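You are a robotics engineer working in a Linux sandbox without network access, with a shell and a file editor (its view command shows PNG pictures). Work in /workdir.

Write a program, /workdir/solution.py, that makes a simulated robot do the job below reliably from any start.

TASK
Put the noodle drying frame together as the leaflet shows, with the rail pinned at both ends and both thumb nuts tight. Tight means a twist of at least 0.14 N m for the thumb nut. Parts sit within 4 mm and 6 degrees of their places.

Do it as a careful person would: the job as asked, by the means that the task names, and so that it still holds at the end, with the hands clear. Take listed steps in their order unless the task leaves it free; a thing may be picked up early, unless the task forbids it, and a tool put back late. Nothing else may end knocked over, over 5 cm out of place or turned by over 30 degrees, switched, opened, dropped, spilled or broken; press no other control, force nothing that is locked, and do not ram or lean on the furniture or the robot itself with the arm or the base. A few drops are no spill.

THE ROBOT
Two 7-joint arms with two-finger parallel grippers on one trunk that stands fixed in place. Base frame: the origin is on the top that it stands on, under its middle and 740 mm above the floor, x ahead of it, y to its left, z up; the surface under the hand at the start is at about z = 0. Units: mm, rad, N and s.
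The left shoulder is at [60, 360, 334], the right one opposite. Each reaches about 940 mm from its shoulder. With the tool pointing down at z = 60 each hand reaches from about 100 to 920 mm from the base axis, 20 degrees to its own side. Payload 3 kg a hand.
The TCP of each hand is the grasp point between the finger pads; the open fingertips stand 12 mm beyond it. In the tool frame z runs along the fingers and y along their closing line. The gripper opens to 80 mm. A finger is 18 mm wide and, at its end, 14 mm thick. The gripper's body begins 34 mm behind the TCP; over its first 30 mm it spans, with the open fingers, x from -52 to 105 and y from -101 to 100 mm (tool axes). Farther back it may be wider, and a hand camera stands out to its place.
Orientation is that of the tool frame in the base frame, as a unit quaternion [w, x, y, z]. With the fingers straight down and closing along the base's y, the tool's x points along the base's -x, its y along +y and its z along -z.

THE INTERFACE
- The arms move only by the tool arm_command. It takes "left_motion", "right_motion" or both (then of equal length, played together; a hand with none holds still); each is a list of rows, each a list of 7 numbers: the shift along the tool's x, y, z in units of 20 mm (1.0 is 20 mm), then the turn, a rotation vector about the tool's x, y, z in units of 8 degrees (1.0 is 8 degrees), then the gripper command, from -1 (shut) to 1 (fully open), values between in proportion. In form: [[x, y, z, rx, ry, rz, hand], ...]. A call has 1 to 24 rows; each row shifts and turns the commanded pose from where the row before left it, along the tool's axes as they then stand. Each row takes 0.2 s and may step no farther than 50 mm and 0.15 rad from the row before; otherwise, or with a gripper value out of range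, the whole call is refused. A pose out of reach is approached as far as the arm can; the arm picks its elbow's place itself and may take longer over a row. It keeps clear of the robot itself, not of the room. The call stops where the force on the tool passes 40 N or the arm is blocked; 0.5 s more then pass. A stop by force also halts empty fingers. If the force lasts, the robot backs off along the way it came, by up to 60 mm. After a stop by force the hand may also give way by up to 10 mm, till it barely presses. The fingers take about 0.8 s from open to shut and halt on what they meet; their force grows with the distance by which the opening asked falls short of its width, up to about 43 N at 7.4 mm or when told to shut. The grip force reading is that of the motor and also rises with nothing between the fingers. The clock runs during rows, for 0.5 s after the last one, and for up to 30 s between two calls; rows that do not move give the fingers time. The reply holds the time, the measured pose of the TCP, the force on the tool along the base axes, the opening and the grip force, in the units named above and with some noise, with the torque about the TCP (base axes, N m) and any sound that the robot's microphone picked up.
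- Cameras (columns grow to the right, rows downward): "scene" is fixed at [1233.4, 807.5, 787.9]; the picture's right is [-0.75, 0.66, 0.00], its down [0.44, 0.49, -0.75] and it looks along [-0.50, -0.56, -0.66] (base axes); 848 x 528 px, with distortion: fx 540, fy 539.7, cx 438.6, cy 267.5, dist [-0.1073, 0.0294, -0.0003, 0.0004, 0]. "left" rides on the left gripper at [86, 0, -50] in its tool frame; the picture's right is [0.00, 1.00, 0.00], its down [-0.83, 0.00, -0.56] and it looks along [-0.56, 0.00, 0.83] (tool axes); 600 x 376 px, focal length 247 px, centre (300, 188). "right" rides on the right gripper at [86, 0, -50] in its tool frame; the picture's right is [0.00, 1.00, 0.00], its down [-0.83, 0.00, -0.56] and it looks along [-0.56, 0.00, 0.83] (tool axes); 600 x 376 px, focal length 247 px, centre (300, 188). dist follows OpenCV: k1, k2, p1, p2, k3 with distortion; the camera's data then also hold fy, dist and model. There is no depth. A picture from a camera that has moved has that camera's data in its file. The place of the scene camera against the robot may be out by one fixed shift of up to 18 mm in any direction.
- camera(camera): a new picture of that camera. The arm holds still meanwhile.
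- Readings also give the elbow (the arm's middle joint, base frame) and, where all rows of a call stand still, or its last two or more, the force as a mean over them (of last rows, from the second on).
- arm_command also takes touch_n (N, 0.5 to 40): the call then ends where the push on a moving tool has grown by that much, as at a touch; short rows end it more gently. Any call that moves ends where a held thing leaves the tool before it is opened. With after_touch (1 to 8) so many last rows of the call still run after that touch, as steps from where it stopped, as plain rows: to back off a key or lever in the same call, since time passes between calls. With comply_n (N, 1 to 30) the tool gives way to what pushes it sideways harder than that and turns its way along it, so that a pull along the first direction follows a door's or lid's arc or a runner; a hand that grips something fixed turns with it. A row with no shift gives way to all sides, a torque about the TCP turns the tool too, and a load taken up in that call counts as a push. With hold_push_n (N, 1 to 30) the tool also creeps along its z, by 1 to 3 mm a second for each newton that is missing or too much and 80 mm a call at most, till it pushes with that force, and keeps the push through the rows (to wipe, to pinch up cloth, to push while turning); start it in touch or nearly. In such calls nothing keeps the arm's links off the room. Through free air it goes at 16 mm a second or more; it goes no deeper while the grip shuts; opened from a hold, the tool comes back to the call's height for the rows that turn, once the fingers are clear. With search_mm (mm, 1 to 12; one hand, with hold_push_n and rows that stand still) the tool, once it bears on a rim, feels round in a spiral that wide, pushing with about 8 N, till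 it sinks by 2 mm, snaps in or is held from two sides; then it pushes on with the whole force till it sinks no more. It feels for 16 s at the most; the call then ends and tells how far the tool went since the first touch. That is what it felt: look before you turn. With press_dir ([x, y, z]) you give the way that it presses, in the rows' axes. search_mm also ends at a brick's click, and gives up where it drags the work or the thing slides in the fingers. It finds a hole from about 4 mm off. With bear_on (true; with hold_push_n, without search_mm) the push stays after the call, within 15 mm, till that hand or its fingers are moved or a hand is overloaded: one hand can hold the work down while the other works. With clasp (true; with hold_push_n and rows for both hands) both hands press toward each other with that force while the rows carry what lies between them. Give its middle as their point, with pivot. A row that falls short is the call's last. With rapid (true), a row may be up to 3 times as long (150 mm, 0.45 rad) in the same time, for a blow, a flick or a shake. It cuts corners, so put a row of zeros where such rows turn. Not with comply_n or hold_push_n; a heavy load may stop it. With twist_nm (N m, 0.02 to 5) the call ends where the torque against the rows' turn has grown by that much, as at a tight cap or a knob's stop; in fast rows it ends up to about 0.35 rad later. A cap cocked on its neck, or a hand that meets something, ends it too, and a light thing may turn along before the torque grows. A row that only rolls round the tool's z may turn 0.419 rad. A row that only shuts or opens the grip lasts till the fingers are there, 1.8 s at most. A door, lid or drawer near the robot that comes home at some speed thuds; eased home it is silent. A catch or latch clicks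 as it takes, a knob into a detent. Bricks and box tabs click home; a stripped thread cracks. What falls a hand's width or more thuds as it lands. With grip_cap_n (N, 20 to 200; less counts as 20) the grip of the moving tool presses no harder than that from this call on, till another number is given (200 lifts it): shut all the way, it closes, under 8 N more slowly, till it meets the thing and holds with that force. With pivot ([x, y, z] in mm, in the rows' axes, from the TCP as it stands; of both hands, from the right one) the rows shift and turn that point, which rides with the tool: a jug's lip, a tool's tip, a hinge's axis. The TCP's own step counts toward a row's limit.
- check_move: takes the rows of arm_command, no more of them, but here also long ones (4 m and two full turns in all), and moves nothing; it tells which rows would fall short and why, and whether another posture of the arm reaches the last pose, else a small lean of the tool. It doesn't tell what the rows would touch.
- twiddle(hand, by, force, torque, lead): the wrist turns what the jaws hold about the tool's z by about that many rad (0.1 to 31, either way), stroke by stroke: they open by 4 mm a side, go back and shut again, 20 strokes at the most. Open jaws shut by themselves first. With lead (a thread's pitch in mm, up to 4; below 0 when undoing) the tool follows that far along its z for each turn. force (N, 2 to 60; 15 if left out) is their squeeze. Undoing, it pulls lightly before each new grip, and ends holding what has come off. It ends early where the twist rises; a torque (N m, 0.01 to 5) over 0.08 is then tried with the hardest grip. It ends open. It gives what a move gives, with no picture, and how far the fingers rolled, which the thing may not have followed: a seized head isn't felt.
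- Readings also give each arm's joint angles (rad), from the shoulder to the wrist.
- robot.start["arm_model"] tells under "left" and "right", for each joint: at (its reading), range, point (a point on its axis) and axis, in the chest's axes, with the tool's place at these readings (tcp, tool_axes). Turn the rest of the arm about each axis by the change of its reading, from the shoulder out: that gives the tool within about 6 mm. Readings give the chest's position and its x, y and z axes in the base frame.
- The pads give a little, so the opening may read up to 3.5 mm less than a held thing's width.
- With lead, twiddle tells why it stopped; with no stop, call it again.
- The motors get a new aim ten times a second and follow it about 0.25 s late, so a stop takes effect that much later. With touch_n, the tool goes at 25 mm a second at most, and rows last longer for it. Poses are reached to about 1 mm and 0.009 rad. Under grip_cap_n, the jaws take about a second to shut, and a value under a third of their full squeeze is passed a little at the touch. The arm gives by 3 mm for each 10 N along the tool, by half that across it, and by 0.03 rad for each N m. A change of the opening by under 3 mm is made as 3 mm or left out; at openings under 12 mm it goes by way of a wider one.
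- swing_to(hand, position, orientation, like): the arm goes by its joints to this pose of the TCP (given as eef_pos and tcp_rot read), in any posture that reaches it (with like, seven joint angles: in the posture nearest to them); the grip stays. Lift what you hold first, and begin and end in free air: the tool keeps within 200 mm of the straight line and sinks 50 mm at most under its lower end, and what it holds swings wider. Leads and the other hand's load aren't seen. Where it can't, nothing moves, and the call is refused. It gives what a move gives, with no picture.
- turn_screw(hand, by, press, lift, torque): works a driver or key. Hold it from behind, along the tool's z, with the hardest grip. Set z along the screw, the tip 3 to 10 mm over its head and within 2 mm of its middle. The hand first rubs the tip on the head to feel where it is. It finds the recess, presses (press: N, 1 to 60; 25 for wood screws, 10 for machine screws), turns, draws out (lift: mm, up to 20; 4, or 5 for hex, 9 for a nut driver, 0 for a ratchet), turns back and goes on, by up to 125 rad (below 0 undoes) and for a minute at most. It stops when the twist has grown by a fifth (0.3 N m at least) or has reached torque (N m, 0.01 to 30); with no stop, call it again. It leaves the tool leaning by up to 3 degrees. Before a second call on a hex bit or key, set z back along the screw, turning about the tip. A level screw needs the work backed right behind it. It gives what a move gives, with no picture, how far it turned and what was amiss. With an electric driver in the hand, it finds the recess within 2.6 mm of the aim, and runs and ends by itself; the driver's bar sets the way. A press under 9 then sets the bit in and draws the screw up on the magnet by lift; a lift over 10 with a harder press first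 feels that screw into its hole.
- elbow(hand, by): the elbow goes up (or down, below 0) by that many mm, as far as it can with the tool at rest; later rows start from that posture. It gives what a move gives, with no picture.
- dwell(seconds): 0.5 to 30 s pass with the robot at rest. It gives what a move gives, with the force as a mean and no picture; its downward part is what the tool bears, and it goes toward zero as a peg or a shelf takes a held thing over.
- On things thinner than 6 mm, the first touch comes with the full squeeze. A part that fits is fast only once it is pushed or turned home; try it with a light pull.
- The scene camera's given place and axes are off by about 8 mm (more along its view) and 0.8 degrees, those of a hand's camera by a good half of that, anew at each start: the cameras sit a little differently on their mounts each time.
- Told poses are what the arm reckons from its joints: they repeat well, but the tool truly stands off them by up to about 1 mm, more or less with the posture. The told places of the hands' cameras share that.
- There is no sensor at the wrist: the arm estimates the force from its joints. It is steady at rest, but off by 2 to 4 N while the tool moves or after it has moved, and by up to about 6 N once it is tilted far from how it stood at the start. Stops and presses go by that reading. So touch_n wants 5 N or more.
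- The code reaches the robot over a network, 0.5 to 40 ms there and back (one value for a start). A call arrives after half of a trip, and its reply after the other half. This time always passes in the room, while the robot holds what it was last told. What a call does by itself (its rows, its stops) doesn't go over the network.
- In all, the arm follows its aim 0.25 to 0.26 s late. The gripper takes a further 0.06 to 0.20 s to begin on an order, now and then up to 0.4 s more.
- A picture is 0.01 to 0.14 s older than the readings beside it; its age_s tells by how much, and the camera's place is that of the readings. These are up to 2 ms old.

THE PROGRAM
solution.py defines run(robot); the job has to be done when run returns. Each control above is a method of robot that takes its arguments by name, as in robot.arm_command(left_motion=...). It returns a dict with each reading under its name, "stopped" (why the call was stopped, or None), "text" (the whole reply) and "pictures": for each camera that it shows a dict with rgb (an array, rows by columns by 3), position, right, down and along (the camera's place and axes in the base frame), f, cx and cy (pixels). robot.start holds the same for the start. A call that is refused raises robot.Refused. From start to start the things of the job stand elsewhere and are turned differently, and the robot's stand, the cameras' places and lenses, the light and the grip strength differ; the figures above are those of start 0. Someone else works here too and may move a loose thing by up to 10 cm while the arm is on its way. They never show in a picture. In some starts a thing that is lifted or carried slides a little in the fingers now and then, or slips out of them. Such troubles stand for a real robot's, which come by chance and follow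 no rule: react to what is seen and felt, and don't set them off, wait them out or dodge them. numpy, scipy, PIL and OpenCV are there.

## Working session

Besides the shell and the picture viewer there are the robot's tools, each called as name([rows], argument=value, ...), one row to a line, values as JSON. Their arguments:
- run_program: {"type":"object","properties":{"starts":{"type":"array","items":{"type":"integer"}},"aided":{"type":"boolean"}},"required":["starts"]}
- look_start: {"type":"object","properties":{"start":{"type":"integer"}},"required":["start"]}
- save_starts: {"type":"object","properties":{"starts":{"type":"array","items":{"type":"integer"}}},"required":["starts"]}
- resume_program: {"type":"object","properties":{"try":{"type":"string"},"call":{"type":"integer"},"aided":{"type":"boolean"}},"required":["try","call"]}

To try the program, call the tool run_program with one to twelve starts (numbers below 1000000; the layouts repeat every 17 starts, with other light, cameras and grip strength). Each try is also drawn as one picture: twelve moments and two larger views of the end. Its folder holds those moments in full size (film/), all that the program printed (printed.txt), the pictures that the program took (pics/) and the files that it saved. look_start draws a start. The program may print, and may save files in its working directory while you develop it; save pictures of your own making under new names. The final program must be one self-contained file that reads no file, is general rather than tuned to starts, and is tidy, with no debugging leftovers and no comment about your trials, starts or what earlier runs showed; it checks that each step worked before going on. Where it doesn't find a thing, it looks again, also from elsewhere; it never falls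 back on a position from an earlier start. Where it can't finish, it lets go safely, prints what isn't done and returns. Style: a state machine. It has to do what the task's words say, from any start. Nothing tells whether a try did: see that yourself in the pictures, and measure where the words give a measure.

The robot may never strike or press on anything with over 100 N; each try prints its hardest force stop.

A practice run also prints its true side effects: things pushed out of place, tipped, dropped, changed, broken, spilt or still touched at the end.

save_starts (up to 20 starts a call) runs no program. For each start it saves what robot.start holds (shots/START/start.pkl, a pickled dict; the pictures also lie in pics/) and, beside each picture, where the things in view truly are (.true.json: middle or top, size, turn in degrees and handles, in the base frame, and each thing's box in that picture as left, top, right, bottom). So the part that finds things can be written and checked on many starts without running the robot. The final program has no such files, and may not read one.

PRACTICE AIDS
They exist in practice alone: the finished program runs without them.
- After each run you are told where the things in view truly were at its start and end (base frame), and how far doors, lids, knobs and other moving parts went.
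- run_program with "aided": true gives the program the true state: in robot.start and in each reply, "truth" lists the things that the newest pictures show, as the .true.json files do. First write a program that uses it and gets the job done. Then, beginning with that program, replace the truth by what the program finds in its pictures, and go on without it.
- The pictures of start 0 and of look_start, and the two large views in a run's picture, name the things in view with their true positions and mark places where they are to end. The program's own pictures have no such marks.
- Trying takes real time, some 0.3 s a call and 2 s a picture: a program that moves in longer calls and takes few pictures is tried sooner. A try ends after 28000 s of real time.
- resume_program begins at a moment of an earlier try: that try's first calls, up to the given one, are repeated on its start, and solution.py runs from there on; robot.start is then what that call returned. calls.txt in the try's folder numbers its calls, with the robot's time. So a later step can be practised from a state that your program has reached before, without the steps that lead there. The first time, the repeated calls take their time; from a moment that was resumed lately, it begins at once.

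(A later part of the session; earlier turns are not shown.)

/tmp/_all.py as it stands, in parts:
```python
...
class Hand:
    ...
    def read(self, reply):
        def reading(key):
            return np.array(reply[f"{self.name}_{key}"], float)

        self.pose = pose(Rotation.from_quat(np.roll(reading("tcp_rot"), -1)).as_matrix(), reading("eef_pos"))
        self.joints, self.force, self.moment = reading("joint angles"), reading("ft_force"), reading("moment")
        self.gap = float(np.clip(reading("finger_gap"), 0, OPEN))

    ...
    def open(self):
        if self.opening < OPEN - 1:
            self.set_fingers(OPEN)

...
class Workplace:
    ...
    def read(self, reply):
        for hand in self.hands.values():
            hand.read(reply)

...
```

```bash
cd /workdir && cat xj.py harness.py; ls runs/041_start100 | head -30; grep -n "look tip\|STATE\|TROUBLE" runs/041_start100/log.txt | sed -n 1,90p | cut -c1-220
```

```text
def judge(robot):
    things={}
    for c in ('left','right','scene'):
        for t in robot.camera(camera=c).get('truth') or []: things[(t['name'],tuple(t['centre']))]=t
    things=list(things.values()); pl=[t for t in things if 'plank' in t['name']]
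    if not pl: return
    P=inverse(shift(*pl[0]['centre'][:2],0)@turn(Z,pl[0]['yaw']))
    places={'upright':[(s*116,0,118.5) for s in (-1,1)],'rail':[(0,0,97.5)],'pin':[(s*134,0,101.5) for s in (-1,1)],'arm':[(s*116,0,209) for s in (-1,1)],'nut':[(s*116,0,228) for s in (-1,1)],'rod':[(0,y,216.8) for y in NOTCHES]}
    out=[]
    for k,ps in places.items():
        c=np.array([carry(P,t['centre']) for t in things if t['name'].endswith(k)]).reshape(-1,3)
        out.append(k+' '+' '.join('%.1f'%np.linalg.norm(c-p,axis=1).min() if len(c) else '-' for p in ps))
    ang={k:[round((t['yaw']-pl[0]['yaw']+90)%180-90) for t in things if t['name'].endswith(k)] for k in ('upright','rail','arm','rod')}
    log('JUDGE',' | '.join(out),'t',robot.last['time'],'yaw',*ang.values())
def run(robot):
    robot=Spy(robot)
    try:
        if CK:
            w,ck=resumed(robot); job=Job.__new__(Job); job.place=w; job.slots=slots_of(w); job.slot=job.plan=None; job.troubles=0; job.fetched=[]; job.inspected=False; job.robot=robot; state=job.choose
        else: job=Job(robot); state=job.survey
        old=Job.choose; seen=[None]
        def choose(self):
            n=sum(s.part is not None for s in self.slots)
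            if n!=seen[0]:
                if seen[0] is not None or not CK: checkpoint(self.place,'%02d'%n)
                seen[0]=n
            if n>=STOP and n<15 and all(s.settled for s in self.slots if s.part): return None
            return old(self)
        Job.choose=choose
        if CK: state=job.choose
        job.run(state)
        judge(robot)
    finally: flush()
import pickle,time as _time
np.set_printoptions(precision=2,suppress=True,linewidth=200)
LOG=open('log.txt','w',buffering=1)
def log(*a): print(*a,file=LOG)
class Spy:
    def __init__(s,robot): s._r=robot; s.start=robot.start; s.Refused=robot.Refused; s.n=0; s.truth={}; s.time=0; s.last=robot.start; s.note(robot.start)
    def note(s,r):
        if r.get('truth'): s.lasttruth=r['truth']
    def __getattr__(s,k):
        f=getattr(s._r,k)
        def g(**a):
            try: r=f(**a)
            except s.Refused as e:
                log('REFUSED',k,e,np.round(a.get('position',0)),np.round(a.get('like',0),2),s.last.get(a.get('hand','left')+'_joint angles')); raise
            s.n+=1; s.note(r)
            if k=='camera':
                log(f'#{s.n} camera',a['camera']); s.pic=r['pictures'][a['camera']]
            else:
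                before,s.last=s.last,r
                h=a.get('hand') or ('left' if 'left_motion' in a else 'right')
                ex={x:(np.round(y,2).tolist() if isinstance(y,(list,float)) else y) for x,y in a.items() if x not in('hand','position','orientation','like','left_motion','right_motion')}
                if k=='arm_command': ex['rows']=len(a[h+'_motion'])
                if k=='swing_to':
                    ex['dq']=round(float(np.abs(np.array(a['like'])-r[h+'_joint angles']).max()),3)
                    if ex['dq']>0.06: log('  SWING from',before[h+'_joint angles'],'like',np.round(a['like'],2),'to',np.round(a['position']),'got',r[h+'_joint angles'])
                log(f"#{s.n} t={r['time']:.1f} {k[:5]} {h[0]} {r[h+'_eef_pos']} F{r[h+'_ft_force']} gap {r[h+'_finger_gap']}",ex,('STOP '+r['stopped'].split('): ')[-1][:34]) if r['stopped'] else '')
                extra=[l for l in r['text'].split('\n') if l and not l.startswith(('left_','right_','time','chest','truth','stopped','left joints allow','right joints allow','stops so far'))]
                if extra: log('    ',' | '.join(extra)[:400])
            return r
        return g
def keep(view,name,**more):
    d=dict(rgb=view.rgb,focal=view.focal,centre=view.centre,dist=view.distortion,mount=view.mount.local,owner=view.mount.parent,tools={k:n.local for k,n in view.tools.items()},bulk=(view.bulk.poses,view.bulk.halves,view.bulk.radii),**more)
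    pickle.dump(d,open(name+'.pkl','wb'))
import base64,zlib
_N=[0]
_oldpic=Workplace.picture
def _pic(self,camera):
    v=_oldpic(self,camera); _N[0]+=1; v.name=f'v{_N[0]:03d}{camera[0]}'; log('   =',v.name); VIEWS.append((v,self)); return v
VIEWS=[]
Workplace.picture=_pic
def dump_state(w):
    idx={id(p):k for k,p in enumerate(w.parts)}
    return dict(parts=[(p.kind,p.local.copy(),idx.get(id(p.parent),p.parent if isinstance(p.parent,str) else None),{k:v for k,v in vars(p).items() if k not in('kind','local','parent','shape')}) for p in w.parts],
        hands={n:dict(mount=h.mount.local,told=h.told_mount,aim=h.aim,opening=h.opening,parked=h.parked,held=h.held_width,load=idx.get(id(h.load))) for n,h in w.hands.items()},scene=w.scene_mount.local,colours=w.table_colours,bare=None if w.bare_table is None else np.packbits(w.bare_table),top=w.table_top)
def flush():
    for v,w in VIEWS: keep(v,v.name,state=dump_state(w))
    VIEWS.clear()
_oldcall=Hand.call
def _call(self,control,**a):
    flush(); return _oldcall(self,control,**a)
Hand.call=_call
def checkpoint(w,name,**more):
    r=w.robot; st={k:v for k,v in r.start.items() if k not in('pictures','truth','text')}
    st['pictures']={c:{k:v for k,v in p.items() if k!='rgb'} for c,p in r.start['pictures'].items()}
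    pickle.dump(dict(state=dump_state(w),start=st,call=r.n,last={k:v for k,v in r.last.items() if k not in('pictures','truth','text')},**more),open(f'ck_{name}.pkl','wb')); log('CHECKPOINT',name,'call',r.n,'cpu',round(_time.process_time(),1))
def load_state(w,s):
    w.parts=[Part(k,T) for k,T,_,_ in s['parts']]
    for p,(_,_,par,ex) in zip(w.parts,s['parts']): p.parent=w.parts[par] if isinstance(par,int) else par; vars(p).update(ex)
    for p in w.parts:
        if p.parent is not None and p.anchor is None: p.anchor=p.local if isinstance(p.parent,str) else shift(np.sign(p.local[0,3])*POST_X,0,PLANK_TOP)
    w.plank=next((p for p in w.parts if p.kind=='plank'),None)
    for n,d in s['hands'].items():
        h=w.hands[n]; h.mount.local,h.told_mount,h.aim,h.opening,h.parked=d['mount'],d['told'],d['aim'],d['opening'],d['parked']; h.held_width=d.get('held',0); h.load=None if d['load'] is None else w.parts[d['load']]
    w.scene_mount.local=s['scene']; w.table_colours=s['colours']; w.unseen=Boxes()
    G=ground(REACH,4)
    if 'top' in s: w.bare_table=np.unpackbits(s['bare'])[:G[...,0].size].reshape(G.shape[:2])>0; w.table_top=s['top']
    else:
        O=ground(((150,980),(-800,900)),4); b=np.unpackbits(s['bare'])[:O[...,0].size].reshape(O.shape[:2]); w.table_top=np.percentile(O[b>0][:,:2],(.7,99.3),axis=0).T
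        w.bare_table=cv2.medianBlur(sample(b,(G[...,:2]-(150,-800))/4),3)>0
def resumed(robot):
    ck=pickle.loads(zlib.decompress(base64.b64decode(CK))); robot.start=ck['start']; robot.n=ck['call']; robot.last=ck['last']
    w=Workplace(robot); w.read(ck['last']); load_state(w,ck['state']); _N[0]=ck['call']; return w,ck
def slots_of(w):
    slots=frame_slots(w.plank)
    for s in slots:
        if s.host.part is not None:
            c=[p for p in w.parts if p.kind==s.kind and isinstance(p.parent,Part) and length(p.world()[:3,3]-s.seat()[:3,3])<(30 if s.kind=='rail' else 14)]
            if c and s.kind=='rail' and c[0].local[0,0]<0 and not any(p.parent is c[0] for p in w.parts): c[0].attach(c[0].parent,c[0].local@turn(Z,180))
            s.part=c[0] if c else None; s.settled=bool(c) and length(s.error())<4
    return slots
def truths(robot,*names): return [(t['name'],t['centre'],{k:v for k,v in t.items() if k not in('name','centre','box','size')}) for t in getattr(robot,'lasttruth',[]) if any(n in t['name'] for n in names)]
def six(T): return np.r_[T[:3,3],np.degrees(spin_of(T))].round(2)
_oldread=Workplace.read
TRACK=[]
def _read(self,reply):
    _oldread(self,reply); TRACK.append((getattr(self.robot,'n',0),{n:(h.joints,h.gap) for n,h in self.hands.items()}))
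    if 'leant' in reply.get('text','') or reply.get('stopped'):
        for n,h in self.hands.items():
            g=h.arm.link_bulk(h.joints).gaps(self.obstacles(),60)
            if g.min()<30: log('   near',n,h.joints.tolist(),g.round(0))
Workplace.read=_read
def shares(result):
    parts=list(dict.fromkeys(m.part for m in result.matches)); out={}
    for p in parts:
        if result.expected(p)>3: out.setdefault(p.kind,[]).append('%.2f/%d'%(result.share(p),result.expected(p)))
    return ' '.join(k+' '+','.join(v) for k,v in out.items())
_oldmeasure=measure_frame
def measure_frame(*a,**k):
    r=_oldmeasure(*a,**k); log('  fit',shares(r)); return r
calls.txt
ck_00.pkl
ck_01.pkl
ck_02.pkl
ck_03.pkl
film
film.png
log.txt
pics
printed.txt
solution.py
v001s.pkl
v002l.pkl
v003l.pkl
v004r.pkl
v005r.pkl
v006r.pkl
v007r.pkl
v008r.pkl
v009l.pkl
v010l.pkl
v011l.pkl
v012r.pkl
v013s.pkl
v014r.pkl
v015r.pkl
v016s.pkl
v017r.pkl
v018s.pkl
v019r.pkl
1:STATE survey
70:STATE choose
74:STATE pick
93:STATE relay
108:STATE choose
111:STATE pick
124:STATE relay
138:STATE choose
140:STATE pick
155:STATE join
183:STATE choose
186:STATE pick
200:STATE join
228:STATE choose
231:STATE pick
246:STATE join
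263:  look tip [-161.58   -0.58   -0.17] w1 [-0.31 -0.19] inhand [-124.03    0.6    65.5    -0.28 -154.92    0.04] plank [568.15  77.42   0.21   0.02  -0.01  82.83]
273:  look tip [-143.96   -0.85    0.19] w1 [-0.95  0.23] inhand [-124.05    0.67   65.34   -0.34 -154.96   -0.01] plank [568.16  77.38   0.27   0.02  -0.01  82.83]
283:  look tip [-130.29   -1.23    0.27] w1 [-1.26  0.3 ] inhand [-124.08    0.86   65.22   -0.45 -155.01   -0.03] plank [568.42  76.99   0.75   0.02  -0.02  82.85]
293:  look tip [-143.79   -0.06    0.59] w1 [-0.14  0.63] inhand [-124.03    0.69   65.38   -0.38 -154.96   -0.1 ] plank [568.42  77.05   0.7    0.02  -0.02  82.82]
303:  look tip [-130.38   -0.26    0.62] w1 [-0.3   0.64] inhand [-124.04    0.85   65.4    -0.45 -154.95   -0.13] plank [568.43  76.97   0.8    0.03  -0.02  82.85]
313:  look tip [-112.64   -0.58    0.28] w1 [-0.58  0.28] inhand [-124.05    0.75   65.32   -0.41 -154.97   -0.19] plank [568.52  76.91   0.92   0.03  -0.02  82.84]
323:  look tip [-69.75  -0.81   0.68] w1 [-0.74  0.58] inhand [-123.85    0.6    65.66   -0.32 -154.81   -0.21] plank [568.46  76.98   0.71   0.02  -0.01  82.83]
333:  look tip [-19.99  -0.84   0.4 ] w1 [-0.67  0.32] inhand [-123.87    0.72   65.76   -0.38 -154.77   -0.21] plank [568.13  77.26   0.26   0.02   0.    82.86]
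343:  look tip [35.27 -1.36  0.98] w1 [-1.71  0.83] inhand [-123.9     0.66   65.81   -0.34 -154.75   -0.23] plank [567.93  77.12   0.2    0.02   0.01  82.91]
353:  look tip [87.82 -1.96  0.19] w1 [-2.84  0.92] inhand [-123.95    0.07   66.42   -0.08 -154.53   -0.35] plank [567.97  77.03  -0.03   0.     0.01  82.93]
363:  look tip [101.65  -2.92   0.19] w1 [-3.45  1.13] inhand [-123.9    -0.01   66.54   -0.04 -154.52   -0.44] plank [567.92  76.79   0.02  -0.     0.02  82.95]
373:  look tip [88.26 -1.26 -1.26] w1 [-3.44  0.91] inhand [-123.8    -0.26   67.      0.07 -154.33   -0.51] plank [567.72  76.89   0.07   0.     0.01  82.97]
383:  look tip [102.39   1.33  -0.36] w1 [-3.15  0.43] inhand [-123.85   -0.42   66.9     0.13 -154.43   -0.61] plank [567.92  76.81   0.06  -0.     0.02  82.94]
393:  look tip [87.96  1.33 -0.74] w1 [-2.74  0.16] inhand [-123.56   -0.62   67.04    0.19 -154.28   -0.71] plank [567.87  76.77   0.19   0.     0.01  82.97]
403:  look tip [101.82   0.42   0.85] w1 [-2.74  0.47] inhand [-123.63   -0.39   66.89    0.1  -154.33   -0.71] plank [567.86  76.76   0.08  -0.     0.02  82.92]
413:  look tip [88.07 -0.51 -0.31] w1 [-3.18  0.24] inhand [-123.55   -0.46   66.91    0.1  -154.32   -0.74] plank [567.84  76.91   0.07   0.     0.01  82.93]
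423:  look tip [102.08   0.55  -0.21] w1 [-2.23  0.11] inhand [-123.56   -0.46   66.83    0.1  -154.34   -0.8 ] plank [567.84  76.75   0.16   0.     0.02  82.96]
435:  look tip [109.55   0.62  -0.14] w1 [-1.59  0.43] inhand [-123.46   -0.67   67.23    0.2  -154.2    -0.9 ] plank [566.44  68.33   0.01  -0.     0.05  83.14]
449:  look tip [87.77 -1.43  0.59] w1 [-2.31 -0.11] inhand [-123.37   -1.37   66.91    0.52 -154.29   -1.02] plank [566.2   67.95   0.14   0.02   0.03  83.15]
459:  look tip [102.66  -3.06   0.55] w1 [-3.62  0.28] inhand [-123.88   -2.19   67.4     0.96 -154.21   -1.16] plank [566.36  68.12   0.05   0.01   0.01  83.13]
470:  look tip [87.69  0.5  -0.7 ] w1 [-3.    0.08] inhand [-123.52   -2.58   67.44    1.14 -154.14   -1.24] plank [566.44  67.92   0.08   0.01   0.02  83.07]
480:  look tip [103.    -0.34  -0.81] w1 [-2.96 -0.11] inhand [-124.02   -3.13   67.96    1.44 -154.04   -1.34] plank [566.28  68.38   0.02   0.01   0.01  83.1 ]
491:  look tip [110.15  -0.3    0.07] w1 [-2.34 -0.27] inhand [-123.76   -3.28   68.06    1.52 -153.97   -1.35] plank [565.04  60.66  -0.11   0.04   0.    83.24]
502:  look tip [87.48 -1.27 -1.87] w1 [-3.11 -0.58] inhand [-123.28   -3.44   68.21    1.54 -153.82   -1.41] plank [565.19  60.59   0.1    0.01   0.03  83.31]
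512:  look tip [102.56  -1.09   0.1 ] w1 [-2.89 -0.24] inhand [-123.71   -3.67   68.37    1.69 -153.83   -1.45] plank [565.23  60.53  -0.05   0.01   0.01  83.31]
523:  look tip [87.76  0.8  -3.33] w1 [-2.64 -0.83] inhand [-123.27   -3.55   68.12    1.58 -153.85   -1.5 ] plank [565.22  60.28   0.06   0.01   0.03  83.26]
533:  look tip [102.3    0.37  -1.18] w1 [-2.68 -0.4 ] inhand [-123.96   -3.75   67.99    1.76 -153.99   -1.54] plank [565.13  60.66  -0.09   0.01   0.01  83.31]
545:  look tip [110.43   0.38  -0.6 ] w1 [-2.44 -0.41] inhand [-124.66   -3.79   66.99    1.82 -154.5    -1.54] plank [564.18  53.48  -0.02   0.04   0.02  83.38]
556:  look tip [89.33 -1.2   1.35] w1 [-2.78 -0.76] inhand [-125.3    -3.98   67.36    1.99 -154.49   -1.59] plank [564.45  53.65   0.2    0.02   0.03  83.38]
566:  look tip [101.22  -0.37   2.65] w1 [-2.24 -0.1 ] inhand [-125.24   -3.82   67.17    1.94 -154.54   -1.6 ] plank [564.45  53.56  -0.04   0.01   0.02  83.37]
577:  look tip [89.15 -1.89  1.57] w1 [-3.15 -0.52] inhand [-125.75   -4.03   67.37    2.04 -154.55   -1.64] plank [564.34  53.63   0.02   0.01   0.04  83.41]
587:  look tip [102.85  -0.94   1.56] w1 [-2.5  -0.25] inhand [-126.17   -4.13   67.57    2.09 -154.55   -1.66] plank [564.38  53.87  -0.17   0.01   0.02  83.38]
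598:  look tip [87.89  0.75  1.49] w1 [-2.75 -0.65] inhand [-126.21   -4.06   67.54    2.01 -154.57   -1.67] plank [564.43  53.5   -0.02   0.01   0.04  83.34]
608:  look tip [102.52   1.06   1.67] w1 [-2.13 -0.75] inhand [-126.83   -4.23   67.82    2.08 -154.59   -1.69] plank [564.59  53.82   0.07   0.01   0.02  83.33]
619:  look tip [88.07  0.27  1.17] w1 [-2.47 -0.78] inhand [-126.66   -4.05   67.68    2.02 -154.64   -1.67] plank [564.37  53.42   0.     0.01   0.04  83.34]
629:  look tip [103.75   0.33   1.08] w1 [-2.57 -0.72] inhand [-127.4    -4.35   68.12    2.12 -154.61   -1.71] plank [564.38  53.77  -0.05   0.01   0.02  83.36]
640:  look tip [113.3    0.91   1.27] w1 [-2.38 -0.57] inhand [-127.28   -4.26   68.15    2.1  -154.55   -1.68] plank [563.93  49.02   0.04   0.     0.04  83.41]
651:  look tip [89.09  0.69  0.31] w1 [-2.73 -1.03] inhand [-128.1    -4.61   68.69    2.22 -154.5    -1.73] plank [563.87  49.11   0.11   0.03   0.04  83.43]
661:  look tip [102.7    0.76   0.56] w1 [-2.77 -0.77] inhand [-128.77   -4.76   69.01    2.26 -154.5    -1.74] plank [563.89  49.24  -0.06   0.02   0.02  83.41]
671:  look tip [88.56  0.09 -0.21] w1 [-3.4  -1.09] inhand [-129.15   -4.87   69.35    2.27 -154.45   -1.75] plank [563.77  49.31   0.03   0.02   0.01  83.44]
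681:  look tip [102.35   1.03   1.11] w1 [-3.07 -0.5 ] inhand [-129.4    -4.71   69.3     2.17 -154.49   -1.74] plank [563.89  49.05   0.16   0.02   0.01  83.42]
692:  look tip [88.53  1.1  -2.85] w1 [-3.01 -1.2 ] inhand [-129.6    -4.61   69.44    2.11 -154.51   -1.72] plank [563.97  48.98   0.1    0.02   0.04  83.38]
702:  look tip [102.66   1.82  -0.04] w1 [-2.27 -0.81] inhand [-129.69   -4.51   69.42    2.07 -154.51   -1.69] plank [563.82  49.09  -0.06   0.01   0.02  83.42]
713:  look tip [116.21   2.7    0.16] w1 [-2.18 -0.46] inhand [-129.61   -4.35   69.55    2.   -154.47   -1.67] plank [563.67  47.34  -0.13  -0.     0.05  83.41]
717:STATE choose
719:STATE settle
732:TROUBLE the rail is not where it was
733:STATE recover
736:STATE inspect
757:STATE choose
758:STATE settle
765:TROUBLE the rail is not where it was
766:STATE recover
769:STATE inspect
791:STATE choose
792:STATE settle
800:TROUBLE the rail is not where it was
801:STATE recover
804:STATE inspect
823:STATE choose
824:STATE settle
834:TROUBLE the rail is not where it was
835:STATE recover
838:STATE inspect
859:STATE choose
861:STATE pick
878:STATE join
895:TROUBLE the place of the pin is not where it should be
896:STATE recover
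899:STATE inspect
922:STATE choose
923:STATE put_aside
941:STATE choose
943:STATE pick
```

```bash
cd /workdir && for f in runs/0[234]*/log.txt; do awk -v f=$f '/^STATE/{st=$2; lk=0} /look tip/{lk=$0} /TROUBLE .*slipped/{print f, st, $0, substr(lk,1,40)}' $f; done | cut -c1-170 | awk '{print $2,$5,$11,$12,$13,$14,$15}' | sort | uniq -c; echo; for f in runs/03[3-9]*/log.txt runs/04*/log.txt; do n=$(grep -c "look tip" $f); echo -n "$(echo $f | cut -d/ -f2 | sed s/_start/:/)=$n "; done; echo; python3 - <<'E'
import json,glob
f=sorted(glob.glob('/workdir/shots/*/pics/*.true.json')+glob.glob('/workdir/shots/*/*.true.json'))[0]
print(f); print(open(f).read()[:900])
E
```

```text
      3 join arm fingers 0   
      2 join nut fingers 0   
      2 join pin fingers 0   
      1 join rod fingers 0   
      5 pick arm fingers 0   
      6 pick nut fingers 0   
      3 pick rail fingers 0   
      8 pick upright fingers 0   
      1 put_aside nut fingers 0   
      2 put_aside pin fingers 0   
      1 put_aside rod fingers 0   
      3 relay nut fingers 0   

033:26=10 033:30=20 033:34=0 033:36=12 033:37=14 033:38=0 033:41=18 033:42=25 033:44=10 033:45=10 033:46=12 033:47=20 034:30=18 034:34=16 034:38=18 034:48=23 034:49=12 034:50=10 034:52=16 034:55=17 034:56=17 034:57=14 034:63=10 034:64=10 035:63=0 036:70=10 036:71=16 036:72=18 036:75=12 036:76=16 036:77=12 036:78=14 036:79=10 036:80=28 036:81=14 036:83=16 036:84=17 037:72=0 038:72=0 039:85=10 039:86=19 039:87=0 039:88=14 039:89=19 039:90=18 039:91=12 039:92=10 039:94=12 039:96=14 039:98=12 039:99=16 040:87=12 041:100=44 041:101=10 041:102=18 041:103=12 041:104=44 041:105=14 041:106=12 041:107=18 041:108=14 041:109=12 041:110=20 041:112=10 
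/workdir/shots/0/pics/000_left.true.json
{"time_s": 0.0, "things": [{"name": "frame plank", "centre": [641.0, 121.0, 14.0], "size": [300.0, 120.0, 28.0], "yaw": 84.0, "tilt": 0, "foot_top_z": [0.0, 28.0], "box": [123, 85, 325, 177]}, {"name": "frame upright", "centre": [718.0, 329.0, 8.0], "size": [16.0, 46.0, 232.0], "yaw": 1.0, "tilt": 90, "foot_top_z": [0.0, 16.0], "box": [331, 109, 369, 221]}, {"name": "notched arm", "centre": [669.0, 643.0, 11.0], "size": [28.0, 216.0, 22.0], "yaw": 90.0, "tilt": 0, "foot_top_z": [0.0, 22.0], "box": [493, 81, 585, 201]}, {"name": "locking pin", "centre": [787.0, 139.0, 9.0], "size": [18.0, 18.0, 48.0], "yaw": -140.0, "tilt": 90, "foot_top_z": [-2.0, 19.0], "box": [242, 194, 262, 209]}, {"name": "frame upright", "centre": [710.0, 417.0, 8.0], "size": [16.0, 46.0, 232.0], "yaw": 14.0, "tilt": 90, "foot_top_z": [0.0, 16.0], "box": [383, 105, 414, 218]}, {"name": "notched arm", "centre": [657.
```

```bash
cd /workdir && cat dev.py off.py ed.py sv.py sm.sh; du -sh runs; df -h /workdir | tail -1
```

```text
import glob,os,pickle,json,sys
LOG=sys.stdout
_src=''.join(open(f).read()+'\n\n' for f in sorted(glob.glob('/workdir/src/*.py')))
open('/tmp/_all.py','w').write(_src)
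exec(compile(_src,'/tmp/_all.py','exec'))
np.set_printoptions(precision=2,suppress=True,linewidth=170)
def pk(f): return pickle.load(open(f,'rb'))['pic']
def load(i): return pickle.load(open(f'/workdir/shots/{i}/start.pkl','rb'))
def truth(i):
    d={}
    for c in ('scene','left','right'):
        for t in json.load(open(f'/workdir/shots/{i}/pics/000_{c}.true.json'))['things']:
            d[(t['name'],tuple(t['centre']))]=t
    return [d[k] for k in sorted(d)]
def draw(view,parts,sc=2,crop=None):
    im=cv2.resize(view.rgb,None,fx=sc,fy=sc,interpolation=cv2.INTER_CUBIC)
    for p in parts:
        m=view.match(p,parts,1.5)
        px=view.project(carry(p.world(view.tools),m.points))
        for q,e in zip(px,m.errors):
            cv2.circle(im,tuple(int(round(x)) for x in (q+.5)*sc-.5),1,(0,255,0) if abs(e)<.5 else (255,255,0) if abs(e)<1 else (255,0,255),-1)
    if crop: im=im[crop[1]*sc:crop[3]*sc,crop[0]*sc:crop[2]*sc]
    return im
def save(ims,out='/workdir/v/a.png',cols=2):
    h=max(i.shape[0] for i in ims); w=max(i.shape[1] for i in ims)
    ims=[np.pad(i,((0,h-i.shape[0]+2),(0,w-i.shape[1]+2),(0,0))) for i in ims]
    while len(ims)%cols: ims.append(ims[0]*0)
    cv2.imwrite(out,np.vstack([np.hstack(ims[k:k+cols]) for k in range(0,len(ims),cols)])[...,::-1])
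def face(view,T,o,eu,ev,u0,u1,v0,v1,s=10,grid=5):
    us=(np.arange(u0*s,u1*s)+0.)/s; vs=np.arange(v0*s,v1*s)/s
    V,U=np.meshgrid(vs,us,indexing='ij')
    P=carry(T,np.array(o,float)+U[...,None]*np.array(eu,float)+V[...,None]*np.array(ev,float))
    im=cv2.remap(view.rgb,view.project(P).astype('f4'),None,cv2.INTER_CUBIC)
    ov=im.copy(); gu=range(int(np.ceil(u0/grid))*grid,int(u1),grid); gv=range(int(np.ceil(v0/grid))*grid,int(v1),grid)
    for u in gu: ov[:,int((u-u0)*s)]=(0,255,255)
    for v in gv: ov[int((v-v0)*s)]=(0,255,255)
    im=cv2.addWeighted(im,.7,ov,.3,0)
    for u in gu: cv2.putText(im,str(u),(int((u-u0)*s)+1,10),0,.35,(255,255,255),1)
    for v in gv: cv2.putText(im,str(v),(0,int((v-v0)*s)-1),0,.35,(255,255,255),1)
    return im
def kept(f,mounts=None):
    d=pickle.load(open(f,'rb')); mounts={} if mounts is None else mounts
    m=mounts.setdefault(d['owner'],Node(d['mount'],d['owner']))
    v=View(dict(rgb=d['rgb'],f=d['focal'][0],fy=d['focal'][1],cx=d['centre'][0]+.5,cy=d['centre'][1]+.5,dist=d['dist']),m,{k:Node(T) for k,T in d['tools'].items()},Boxes(*d['bulk']))
    v.name=os.path.basename(f)[:-4]; v.extra=d; return v
def fitin(im,w=540):
    return cv2.resize(im,(w,int(w*im.shape[0]/im.shape[1])),interpolation=cv2.INTER_AREA)
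def stateparts(s):
    P=[Part(k,T) for k,T,_,_ in s['parts']]
    for p,(_,_,par,ex) in zip(P,s['parts']): p.parent=P[par] if isinstance(par,int) else par
    return P
def withstate(f):
    v=kept(f); s=v.extra['state']; v.table_colour=s['colours'].get(v.mount.parent or 'scene'); return v,stateparts(s)
from dev import *
import time
_cwd=os.getcwd(); os.chdir('/tmp'); CK=None; exec(open('/workdir/harness.py').read()); os.chdir(_cwd); LOG=sys.stdout
class Fake: pass
def offline(f):
    ck=pickle.load(open(f,'rb')); r=Fake(); r.start=ck['start']; w=Workplace(r); w.read(ck['last']); load_state(w,ck['state']); return w
def why(hand,route,opening,obst):
    route=np.array(route); g=hand.arm.hand_bulk(opening).moved(route).gaps(obst,8)
    c,q=hand.arm.postures(route[None],obst,None,30); c2,q2=hand.arm.postures(route[None],Boxes(),None,30)
    return 'gaps',g.min(1).round(1),'box',g.argmin(1),'cost',c.round(2),'free',c2.round(2)
import glob
def path(f): return glob.glob('/workdir/src/'+f.split('.')[0]+'*')[0]
def sub(f,a,b,n=1):
    s=open(path(f)).read()
    assert s.count(a)==n,(f,a,s.count(a))
    open(path(f),'w').write(s.replace(a,b))
def between(f,a,b,new):
    s=open(path(f)).read(); i=s.index(a); j=s.index(b,i) if b else len(s)
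    open(path(f),'w').write(s[:i]+new+s[j:])
"""sv.py run cols width names... : overlay of the saved state on saved views (name! = no overlay)"""
from dev import *
d=sorted(glob.glob('/workdir/runs/*'+sys.argv[1]) or glob.glob('/workdir/runs/*'+sys.argv[1]+'*'))[-1] if sys.argv[1]!='-' else sorted(glob.glob('/workdir/runs/*'))[-1]
ims=[]
for n in sys.argv[4:]:
    crop=None
    if ':' in n: n,c=n.split(':'); crop=[int(x) for x in c.split(',')]
    f=glob.glob(f'{d}/v{int(n.rstrip("!")):03d}?.pkl')[0]; v,P=withstate(f)
    im=draw(v,[] if n.endswith('!') else [p for p in P if p.kind!='leaflet'],4 if crop else 2,crop); im=fitin(im,int(sys.argv[3])); cv2.putText(im,v.name,(3,14),0,.5,(255,255,0),1); ims.append(im)
save(ims,cols=int(sys.argv[2])); print('ok',d)
#!/bin/bash
# sm.sh glob : short summary of runs
for d in /workdir/runs/$1; do echo "== $(basename $d) $(grep -c . $d/calls.txt) calls, last ck $(grep CHECKPOINT $d/log.txt | tail -1 | cut -d' ' -f2-)"; grep -e JUDGE $d/log.txt; grep -A12 Traceback $d/printed.txt | tail -4; grep -n -e TROUBLE -e SLID -e LOOSE -e GONE -e SHIFTED -e ASTRAY -e SEEK -e "FOUND IN" -e LOCATE -e "LOST FRAME" -e "FRAME MOVED" -e REFUSED -e leant -e "STOP the arm" -e "entered [a-z]* True" -e sound -e thud $d/log.txt | sed -E 's/(left|right) joints allow a turn[^]]*\]( \| )?//; s, +, ,g' | cut -c1-${2:-170} | head -${3:-14}; done
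28G	runs
/dev/vda        252G   30G   52G  37% /
```

```bash
cd /workdir && grep -n "look tip\|TROUBLE" runs/041_start104/log.txt | cut -c1-190 | head -48; sed -n '/look tip/{x;p;x;q};h' runs/041_start104/log.txt; grep -n -B9 "look tip" runs/041_start104/log.txt | sed -n 1,45p | cut -c1-160
```

```text
348:  look tip [-158.68    4.02    1.74] w1 [4.65 2.27] inhand [-129.2     1.51   51.92   -1.   -160.88    0.11] plank [643.78 141.58   0.16  -0.03   0.01  81.41]
358:  look tip [-145.25    2.8    -0.64] w1 [ 3.03 -0.73] inhand [-128.7     1.88   52.22   -1.23 -160.67    0.18] plank [643.75 142.11  -0.2   -0.01   0.    81.43]
368:  look tip [-130.78   -0.13    0.11] w1 [-0.13  0.14] inhand [-128.51    1.72   51.93   -1.13 -160.73    0.18] plank [643.81 142.09  -0.11  -0.01   0.    81.43]
379:  look tip [-120.7    -0.63   -0.04] w1 [-0.65 -0.04] inhand [-128.08    1.53   52.38   -0.97 -160.48    0.17] plank [644.53 147.29  -0.08  -0.03   0.01  81.49]
394:  look tip [-140.98    0.49   -3.25] w1 [ 0.71 -3.35] inhand [-129.56    2.58   56.23   -1.56 -160.43   -0.08] plank [644.61 146.6   -0.92  -0.    -0.01  81.15]
405:  look tip [-132.74   -0.17    1.4 ] w1 [-0.17  1.4 ] inhand [-129.02    2.56   56.16   -1.58 -160.33   -0.18] plank [644.58 148.49  -2.12  -0.01  -0.03  81.16]
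415:  look tip [-144.1     0.12   -1.24] w1 [ 0.16 -1.19] inhand [-128.47    2.6    55.41   -1.65 -160.44   -0.28] plank [644.65 147.38  -1.02  -0.01  -0.01  81.1 ]
425:  look tip [-129.46    0.72   -0.55] w1 [ 0.72 -0.51] inhand [-128.86    2.26   55.17   -1.49 -160.51   -0.43] plank [644.55 146.31  -0.69  -0.01  -0.01  81.07]
436:  look tip [-144.07   -0.68   -0.99] w1 [-0.66 -1.02] inhand [-128.69    2.28   55.26   -1.51 -160.53   -0.5 ] plank [644.57 145.89  -0.71  -0.03  -0.01  81.02]
447:  look tip [-130.02   -0.36   -1.4 ] w1 [-0.37 -1.42] inhand [-128.67    2.09   55.14   -1.42 -160.49   -0.59] plank [644.66 145.85  -0.51  -0.02  -0.01  81.04]
458:  look tip [-145.51    0.47    0.09] w1 [0.44 0.04] inhand [-127.9     2.29   54.94   -1.52 -160.49   -0.6 ] plank [644.64 146.31  -0.87  -0.02  -0.01  81.08]
468:  look tip [-129.15   -0.42   -0.57] w1 [-0.43 -0.58] inhand [-128.39    2.23   54.91   -1.51 -160.55   -0.72] plank [644.53 145.79  -0.43  -0.01  -0.01  81.06]
481:  look tip [-121.2    -0.91   -0.3 ] w1 [-0.94 -0.31] inhand [-126.87    1.98   55.08   -1.29 -160.24   -0.76] plank [645.66 151.2   -0.76  -0.04  -0.02  80.98]
492:  look tip [-142.51    1.31   -2.94] w1 [ 1.3  -2.98] inhand [-126.18    2.17   54.82   -1.37 -160.19   -0.73] plank [645.42 148.92  -0.25  -0.03  -0.02  81.02]
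503:  look tip [-130.63    0.47   -1.8 ] w1 [ 0.48 -1.83] inhand [-126.04    2.26   54.58   -1.44 -160.19   -0.75] plank [645.33 149.05  -0.42  -0.02  -0.02  81.02]
515:  look tip [-127.91   -0.14   -2.81] w1 [-0.2  -2.83] inhand [-125.69    1.72   54.3    -1.16 -160.27   -0.79] plank [647.96 162.41   0.31  -0.03  -0.02  81.05]
526:  look tip [-135.08   -0.22    1.  ] w1 [-0.3   0.85] inhand [-127.55    1.71   53.94   -1.26 -159.83   -0.93] plank [646.66 154.99  -0.08  -0.04  -0.02  81.12]
536:  look tip [-129.06    2.29   -0.67] w1 [ 2.43 -0.64] inhand [-129.77    2.62   57.55   -1.69 -160.08   -1.1 ] plank [646.53 157.03  -1.36  -0.    -0.    81.02]
546:  look tip [-144.59   -0.76    2.31] w1 [-0.72  2.3 ] inhand [-129.28    2.53   57.08   -1.59 -160.14   -1.06] plank [646.41 156.57  -1.32  -0.    -0.02  80.99]
556:  look tip [-131.52   -1.41    2.  ] w1 [-1.39  1.97] inhand [-128.24    2.24   56.69   -1.49 -160.04   -1.08] plank [646.47 157.02  -1.44  -0.    -0.02  80.96]
566:  look tip [-144.33    0.82    1.72] w1 [0.83 1.7 ] inhand [-127.7     2.29   55.94   -1.52 -160.11   -1.1 ] plank [646.54 156.57  -1.05  -0.01  -0.02  81.  ]
576:  look tip [-131.73   -0.02    1.37] w1 [-0.01  1.32] inhand [-126.44    2.26   55.71   -1.48 -159.95   -1.09] plank [646.42 156.92  -1.36  -0.01  -0.01  81.  ]
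588:  look tip [-122.05   -0.62    1.15] w1 [-0.7   1.11] inhand [-126.04    1.81   56.01   -1.23 -159.75   -1.1 ] plank [648.2  164.3   -1.48  -0.01  -0.06  81.41]
599:  look tip [-143.09    1.16   -0.8 ] w1 [ 1.08 -0.8 ] inhand [-125.17    1.96   55.51   -1.35 -159.79   -1.12] plank [647.93 162.2   -1.13  -0.02  -0.02  81.42]
609:  look tip [-130.9     0.98   -1.12] w1 [ 0.91 -1.15] inhand [-124.54    1.7    55.45   -1.25 -159.69   -1.2 ] plank [647.9  162.39  -1.07  -0.    -0.01  81.45]
619:  look tip [-141.9     0.66   -0.35] w1 [ 0.5 -0.5] inhand [-126.6     1.74   54.32   -1.29 -159.48   -1.16] plank [648.06 162.26  -0.41  -0.01   0.    81.55]
629:  look tip [-131.34    2.36    0.66] w1 [2.36 0.67] inhand [-125.63    1.66   53.8    -1.21 -159.48   -1.16] plank [648.13 162.2   -0.43  -0.01  -0.    81.61]
639:  look tip [-143.45    1.29   -0.67] w1 [ 1.32 -0.69] inhand [-125.5     1.75   53.8    -1.24 -159.43   -1.11] plank [648.   161.82  -0.28  -0.01   0.    81.57]
649:  look tip [-130.27    1.55   -1.26] w1 [ 1.54 -1.28] inhand [-125.38    1.52   53.9    -1.11 -159.37   -1.13] plank [648.12 161.75  -0.27  -0.01   0.    81.61]
659:  look tip [-143.61    1.65    0.37] w1 [1.68 0.35] inhand [-125.63    1.71   53.84   -1.21 -159.44   -1.07] plank [648.04 161.68  -0.21  -0.01   0.    81.58]
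669:  look tip [-130.53    1.33    0.04] w1 [1.33 0.04] inhand [-125.17    1.57   53.57   -1.15 -159.46   -1.1 ] plank [648.08 161.49  -0.09  -0.01   0.    81.59]
680:  look tip [-113.33    2.07    1.97] w1 [2.07 1.95] inhand [-126.16    1.63   53.3    -1.15 -159.75   -1.09] plank [648.29 161.99  -0.44  -0.03  -0.01  81.66]
694:  look tip [-70.27  -0.19   2.3 ] w1 [0.02 1.83] inhand [-126.82    1.19   52.75   -0.89 -160.08   -1.08] plank [648.06 162.62  -0.31  -0.02   0.    81.83]
704:  look tip [-21.81  -2.49  -0.18] w1 [-1.27 -0.67] inhand [-126.92   -0.01   52.37   -0.26 -160.26   -1.16] plank [648.26 163.77   0.82  -0.03   0.01  81.95]
714:  look tip [34.24 -1.02  1.59] w1 [-1.21  0.16] inhand [-127.24   -0.28   52.39   -0.07 -160.32   -1.18] plank [648.52 164.53   0.12  -0.01  -0.01  82.06]
724:  look tip [86.13  1.03 -0.39] w1 [-0.33  0.15] inhand [-126.96   -0.04   52.43   -0.21 -160.24   -1.15] plank [648.61 165.06  -0.26   0.    -0.02  81.95]
734:  look tip [100.89   0.61   1.76] w1 [0.19 0.64] inhand [-127.16   -0.11   51.93   -0.18 -160.46   -1.15] plank [648.89 165.29  -0.28  -0.01  -0.01  82.01]
744:  look tip [87.61 -0.42 -0.89] w1 [0.39 0.54] inhand [-127.11   -0.19   52.08   -0.12 -160.4    -1.16] plank [648.91 165.4   -0.21   0.    -0.01  81.99]
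754:  look tip [101.48  -0.75  -1.52] w1 [0.42 0.54] inhand [-127.17   -0.29   51.95   -0.09 -160.46   -1.19] plank [648.59 165.03  -0.35  -0.    -0.02  81.97]
764:  look tip [87.44 -0.63 -0.09] w1 [0.72 0.55] inhand [-127.23   -0.36   51.76   -0.04 -160.53   -1.19] plank [648.82 165.09  -0.32   0.    -0.01  81.96]
774:  look tip [100.8   -1.1    0.12] w1 [0.63 0.7 ] inhand [-127.38   -0.4    51.4    -0.01 -160.69   -1.21] plank [648.76 165.31  -0.33  -0.01  -0.01  81.97]
784:  look tip [88.06  0.23 -0.15] w1 [1.02 0.44] inhand [-127.33   -0.32   51.64   -0.06 -160.59   -1.22] plank [648.73 165.14  -0.33   0.    -0.02  81.97]
794:  look tip [100.72  -1.51   0.05] w1 [0.37 0.6 ] inhand [-127.39   -0.28   51.37   -0.08 -160.7    -1.23] plank [648.93 165.1   -0.35  -0.01  -0.02  81.99]
804:  look tip [118.19  -0.25   0.17] w1 [-0.32  0.74] inhand [-127.38   -0.41   51.28    0.   -160.73   -1.25] plank [648.67 165.1   -0.35  -0.01  -0.02  81.94]
950:TROUBLE the pin does not sit in the fingers as it should
1352:TROUBLE no hand can get at the arm in the frame
  fit plank 0.95/238 upright 0.88/165,0.91/195 rail 0.78/130
339-#211 camera left
340-   = v049l
341-#212 camera right
342-   = v050r
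343-#213 camera scene
344-   = v051s
345-  grip rail 0.66 86
346-SHIFTED upright [-116.     -0.09   28.28   -0.15    0.33   -0.79] [-116.08   -0.13   28.19    0.62   -1.25   -0.54] 639 653
347-  fit plank 0.95/238 upright 0.88/165,0.91/195 rail 0.78/130
348:  look tip [-158.68    4.02    1.74] w1 [4.65 2.27] inhand [-129.2     1.51   51.92   -1.   -160.88    0.11] plank [643.78 141.58   0.16  -0.03   0.01  81.4
349-#214 t=366.6 arm_c r [577.8, -288.7, 105.0] F[-0.4, -1.7, 0.4] gap 19.8 {'rows': 3} 
350-#215 camera left
351-   = v052l
352-#216 camera right
353-   = v053r
354-#217 camera scene
355-   = v054s
356-  grip rail 0.81 106
357-  fit plank 0.76/236 upright 0.89/167,0.91/193 rail 0.80/131
358:  look tip [-145.25    2.8    -0.64] w1 [ 3.03 -0.73] inhand [-128.7     1.88   52.22   -1.23 -160.67    0.18] plank [643.75 142.11  -0.2   -0.01   0.    81
359-#218 t=368.6 arm_c r [580.6, -274.3, 104.4] F[-0.4, 2.1, -1.8] gap 19.8 {'rows': 3} 
360-#219 camera left
361-   = v055l
362-#220 camera right
363-   = v056r
364-#221 camera scene
365-   = v057s
366-  grip rail 0.83 108
367-  fit plank 0.94/239 upright 0.89/164,0.91/194 rail 0.83/129
368:  look tip [-130.78   -0.13    0.11] w1 [-0.13  0.14] inhand [-128.51    1.72   51.93   -1.13 -160.73    0.18] plank [643.81 142.09  -0.11  -0.01   0.    81
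--
370-#223 camera left
371-   = v058l
372-#224 camera right
373-   = v059r
374-#225 camera scene
375-   = v060s
376-  grip rail 0.83 105
377-SHIFTED plank [644.76 143.7    0.6   -0.02   0.02  81.46] [644.53 147.29  -0.08  -0.03   0.01  81.49] 408 643
378-  fit plank 0.94/240 upright 0.87/156,0.87/195 rail 0.84/132
379:  look tip [-120.7    -0.63   -0.04] w1 [-0.65 -0.04] inhand [-128.08    1.53   52.38   -0.97 -160.48    0.17] plank [644.53 147.29  -0.08  -0.03   0.01  81
--
385-#231 t=380.2 arm_c r [579.4, -282.4, 104.8] F[1.1, 0.2, -1.3] gap 19.8 {'rows': 2} 
386-#232 camera left
387-   = v061l
```

```bash
cd /workdir && sed -n 380,430p runs/041_start104/log.txt | cut -c1-150 | grep -v camera; python3 sv.py 041_start104 3 600 55 56 57 64 65 66
```

```text
#226 t=373.2 arm_c r [579.5, -282.4, 104.8] F[0.7, 0.5, -0.8] gap 19.8 {'rows': 5} 
#227 t=374.7 swing l [579.9, 295.3, 163.9] F[-1.1, -3.8, -4.2] gap 79.7 {'dq': 0.004} 
#228 t=376.6 swing l [555.8, 292.0, 117.6] F[0.5, -4.7, -4.8] gap 79.7 {'dq': 0.006} 
#229 t=377.9 swing l [582.8, 185.5, 136.7] F[0.2, -4.2, -6.9] gap 79.7 {'dq': 0.014} 
#230 t=379.3 swing l [543.9, 90.5, 141.6] F[1.2, -4.6, -5.2] gap 79.7 {'dq': 0.005} 
#231 t=380.2 arm_c r [579.4, -282.4, 104.8] F[1.1, 0.2, -1.3] gap 19.8 {'rows': 2} 
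   = v061l
   = v062r
   = v063s
SLID [-128.16    1.67   52.29   -1.05 -160.52    0.21] [-129.99    2.56   57.28   -1.5  -160.19    0.02] 0.5743061141906434 0.7344417348013454
  fit plank 0.96/208 upright 0.84/207,0.93/32 rail 0.78/214
  look tip [-140.98    0.49   -3.25] w1 [ 0.71 -3.35] inhand [-129.56    2.58   56.23   -1.56 -160.43   -0.08] plank [644.61 146.6   -0.92  -0.    -0.
#235 t=382.0 arm_c r [579.0, -271.8, 106.7] F[0.3, -1.5, -1.0] gap 19.8 {'rows': 3} 
   = v064l
   = v065r
   = v066s
  grip rail 0.75 164
SHIFTED plank [644.74 148.11  -1.67  -0.    -0.02  81.09] [644.58 148.49  -2.12  -0.01  -0.03  81.16] 460 557
  fit plank 0.95/205 upright 0.83/205,0.92/29 rail 0.74/221
  look tip [-132.74   -0.17    1.4 ] w1 [-0.17  1.4 ] inhand [-129.02    2.56   56.16   -1.58 -160.33   -0.18] plank [644.58 148.49  -2.12  -0.01  -0.
#239 t=384.2 arm_c r [577.4, -283.1, 104.5] F[-0.2, -1.4, -1.2] gap 19.8 {'rows': 3} 
   = v067l
   = v068r
   = v069s
  grip rail 0.77 163
  fit plank 0.96/207 upright 0.83/215,0.91/30 rail 0.76/215
  look tip [-144.1     0.12   -1.24] w1 [ 0.16 -1.19] inhand [-128.47    2.6    55.41   -1.65 -160.44   -0.28] plank [644.65 147.38  -1.02  -0.01  -0.
#243 t=386.1 arm_c r [578.2, -269.9, 104.8] F[1.2, 0.1, -0.8] gap 19.8 {'rows': 3} 
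   = v070l
   = v071r
   = v072s
  grip rail 0.77 171
  fit plank 0.97/207 upright 0.87/209,0.91/30 rail 0.78/221
  look tip [-129.46    0.72   -0.55] w1 [ 0.72 -0.51] inhand [-128.86    2.26   55.17   -1.49 -160.51   -0.43] plank [644.55 146.31  -0.69  -0.01  -0.
#247 t=387.9 arm_c r [577.1, -284.7, 105.9] F[-1.1, 0.6, 0.9] gap 19.8 {'rows': 3} 
   = v073l
   = v074r
ok /workdir/runs/041_start104
```

View /workdir/v/a.png

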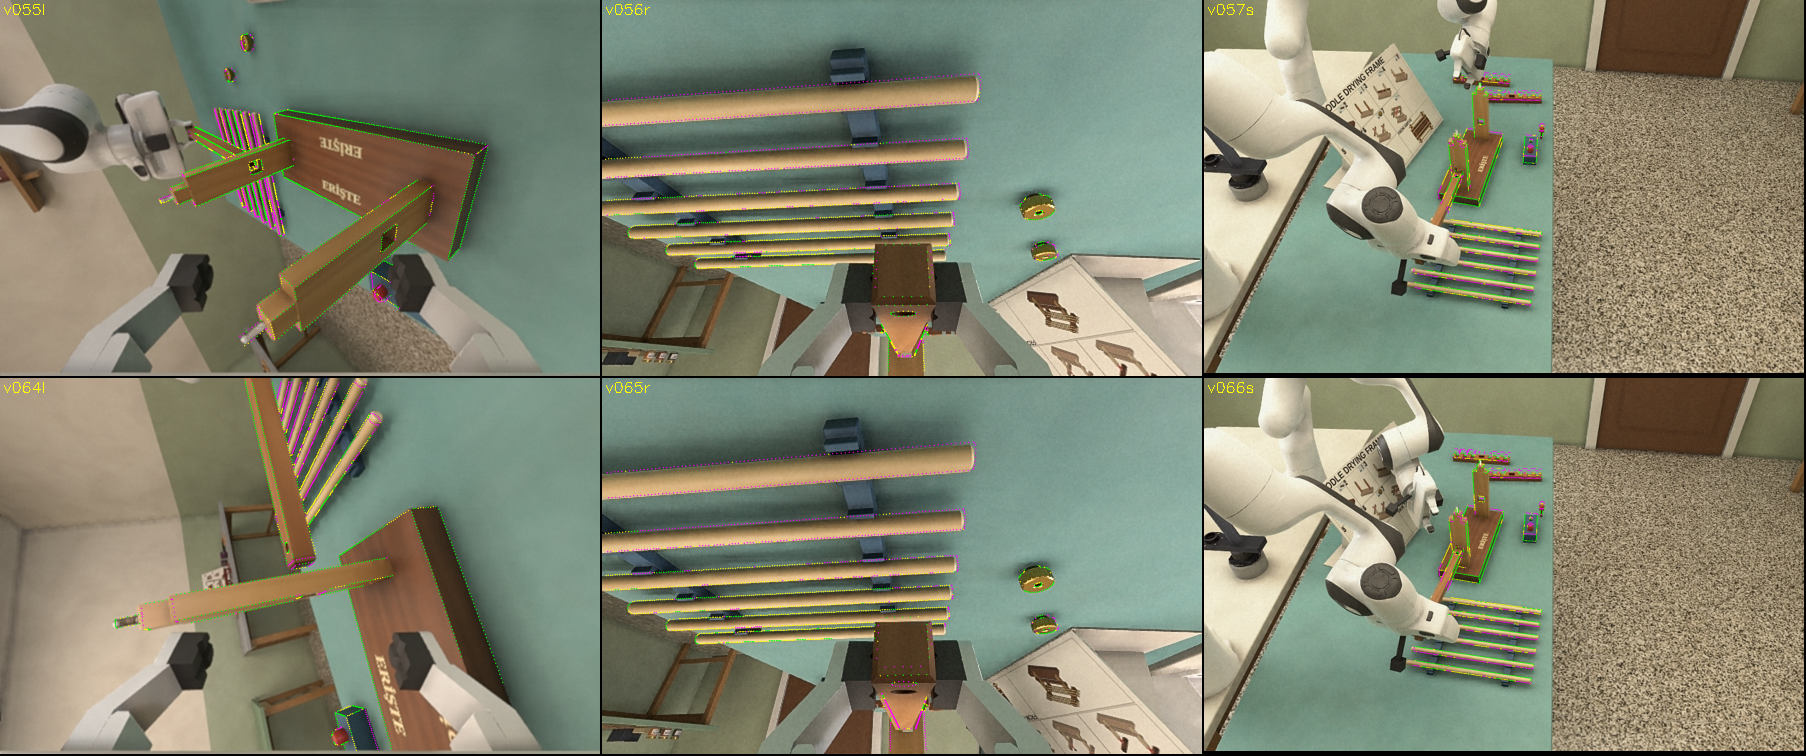

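```bash
cd /workdir && python3 sv.py 041_start104 4 450 50:250,230,360,376 56:250,230,360,376 65:250,230,360,376 '65!:250,230,360,376' 55:190,110,300,220 '55!:190,110,300,220' 64:240,130,350,240 '64!:240,130,350,240'
```

```text
ok /workdir/runs/041_start104
```

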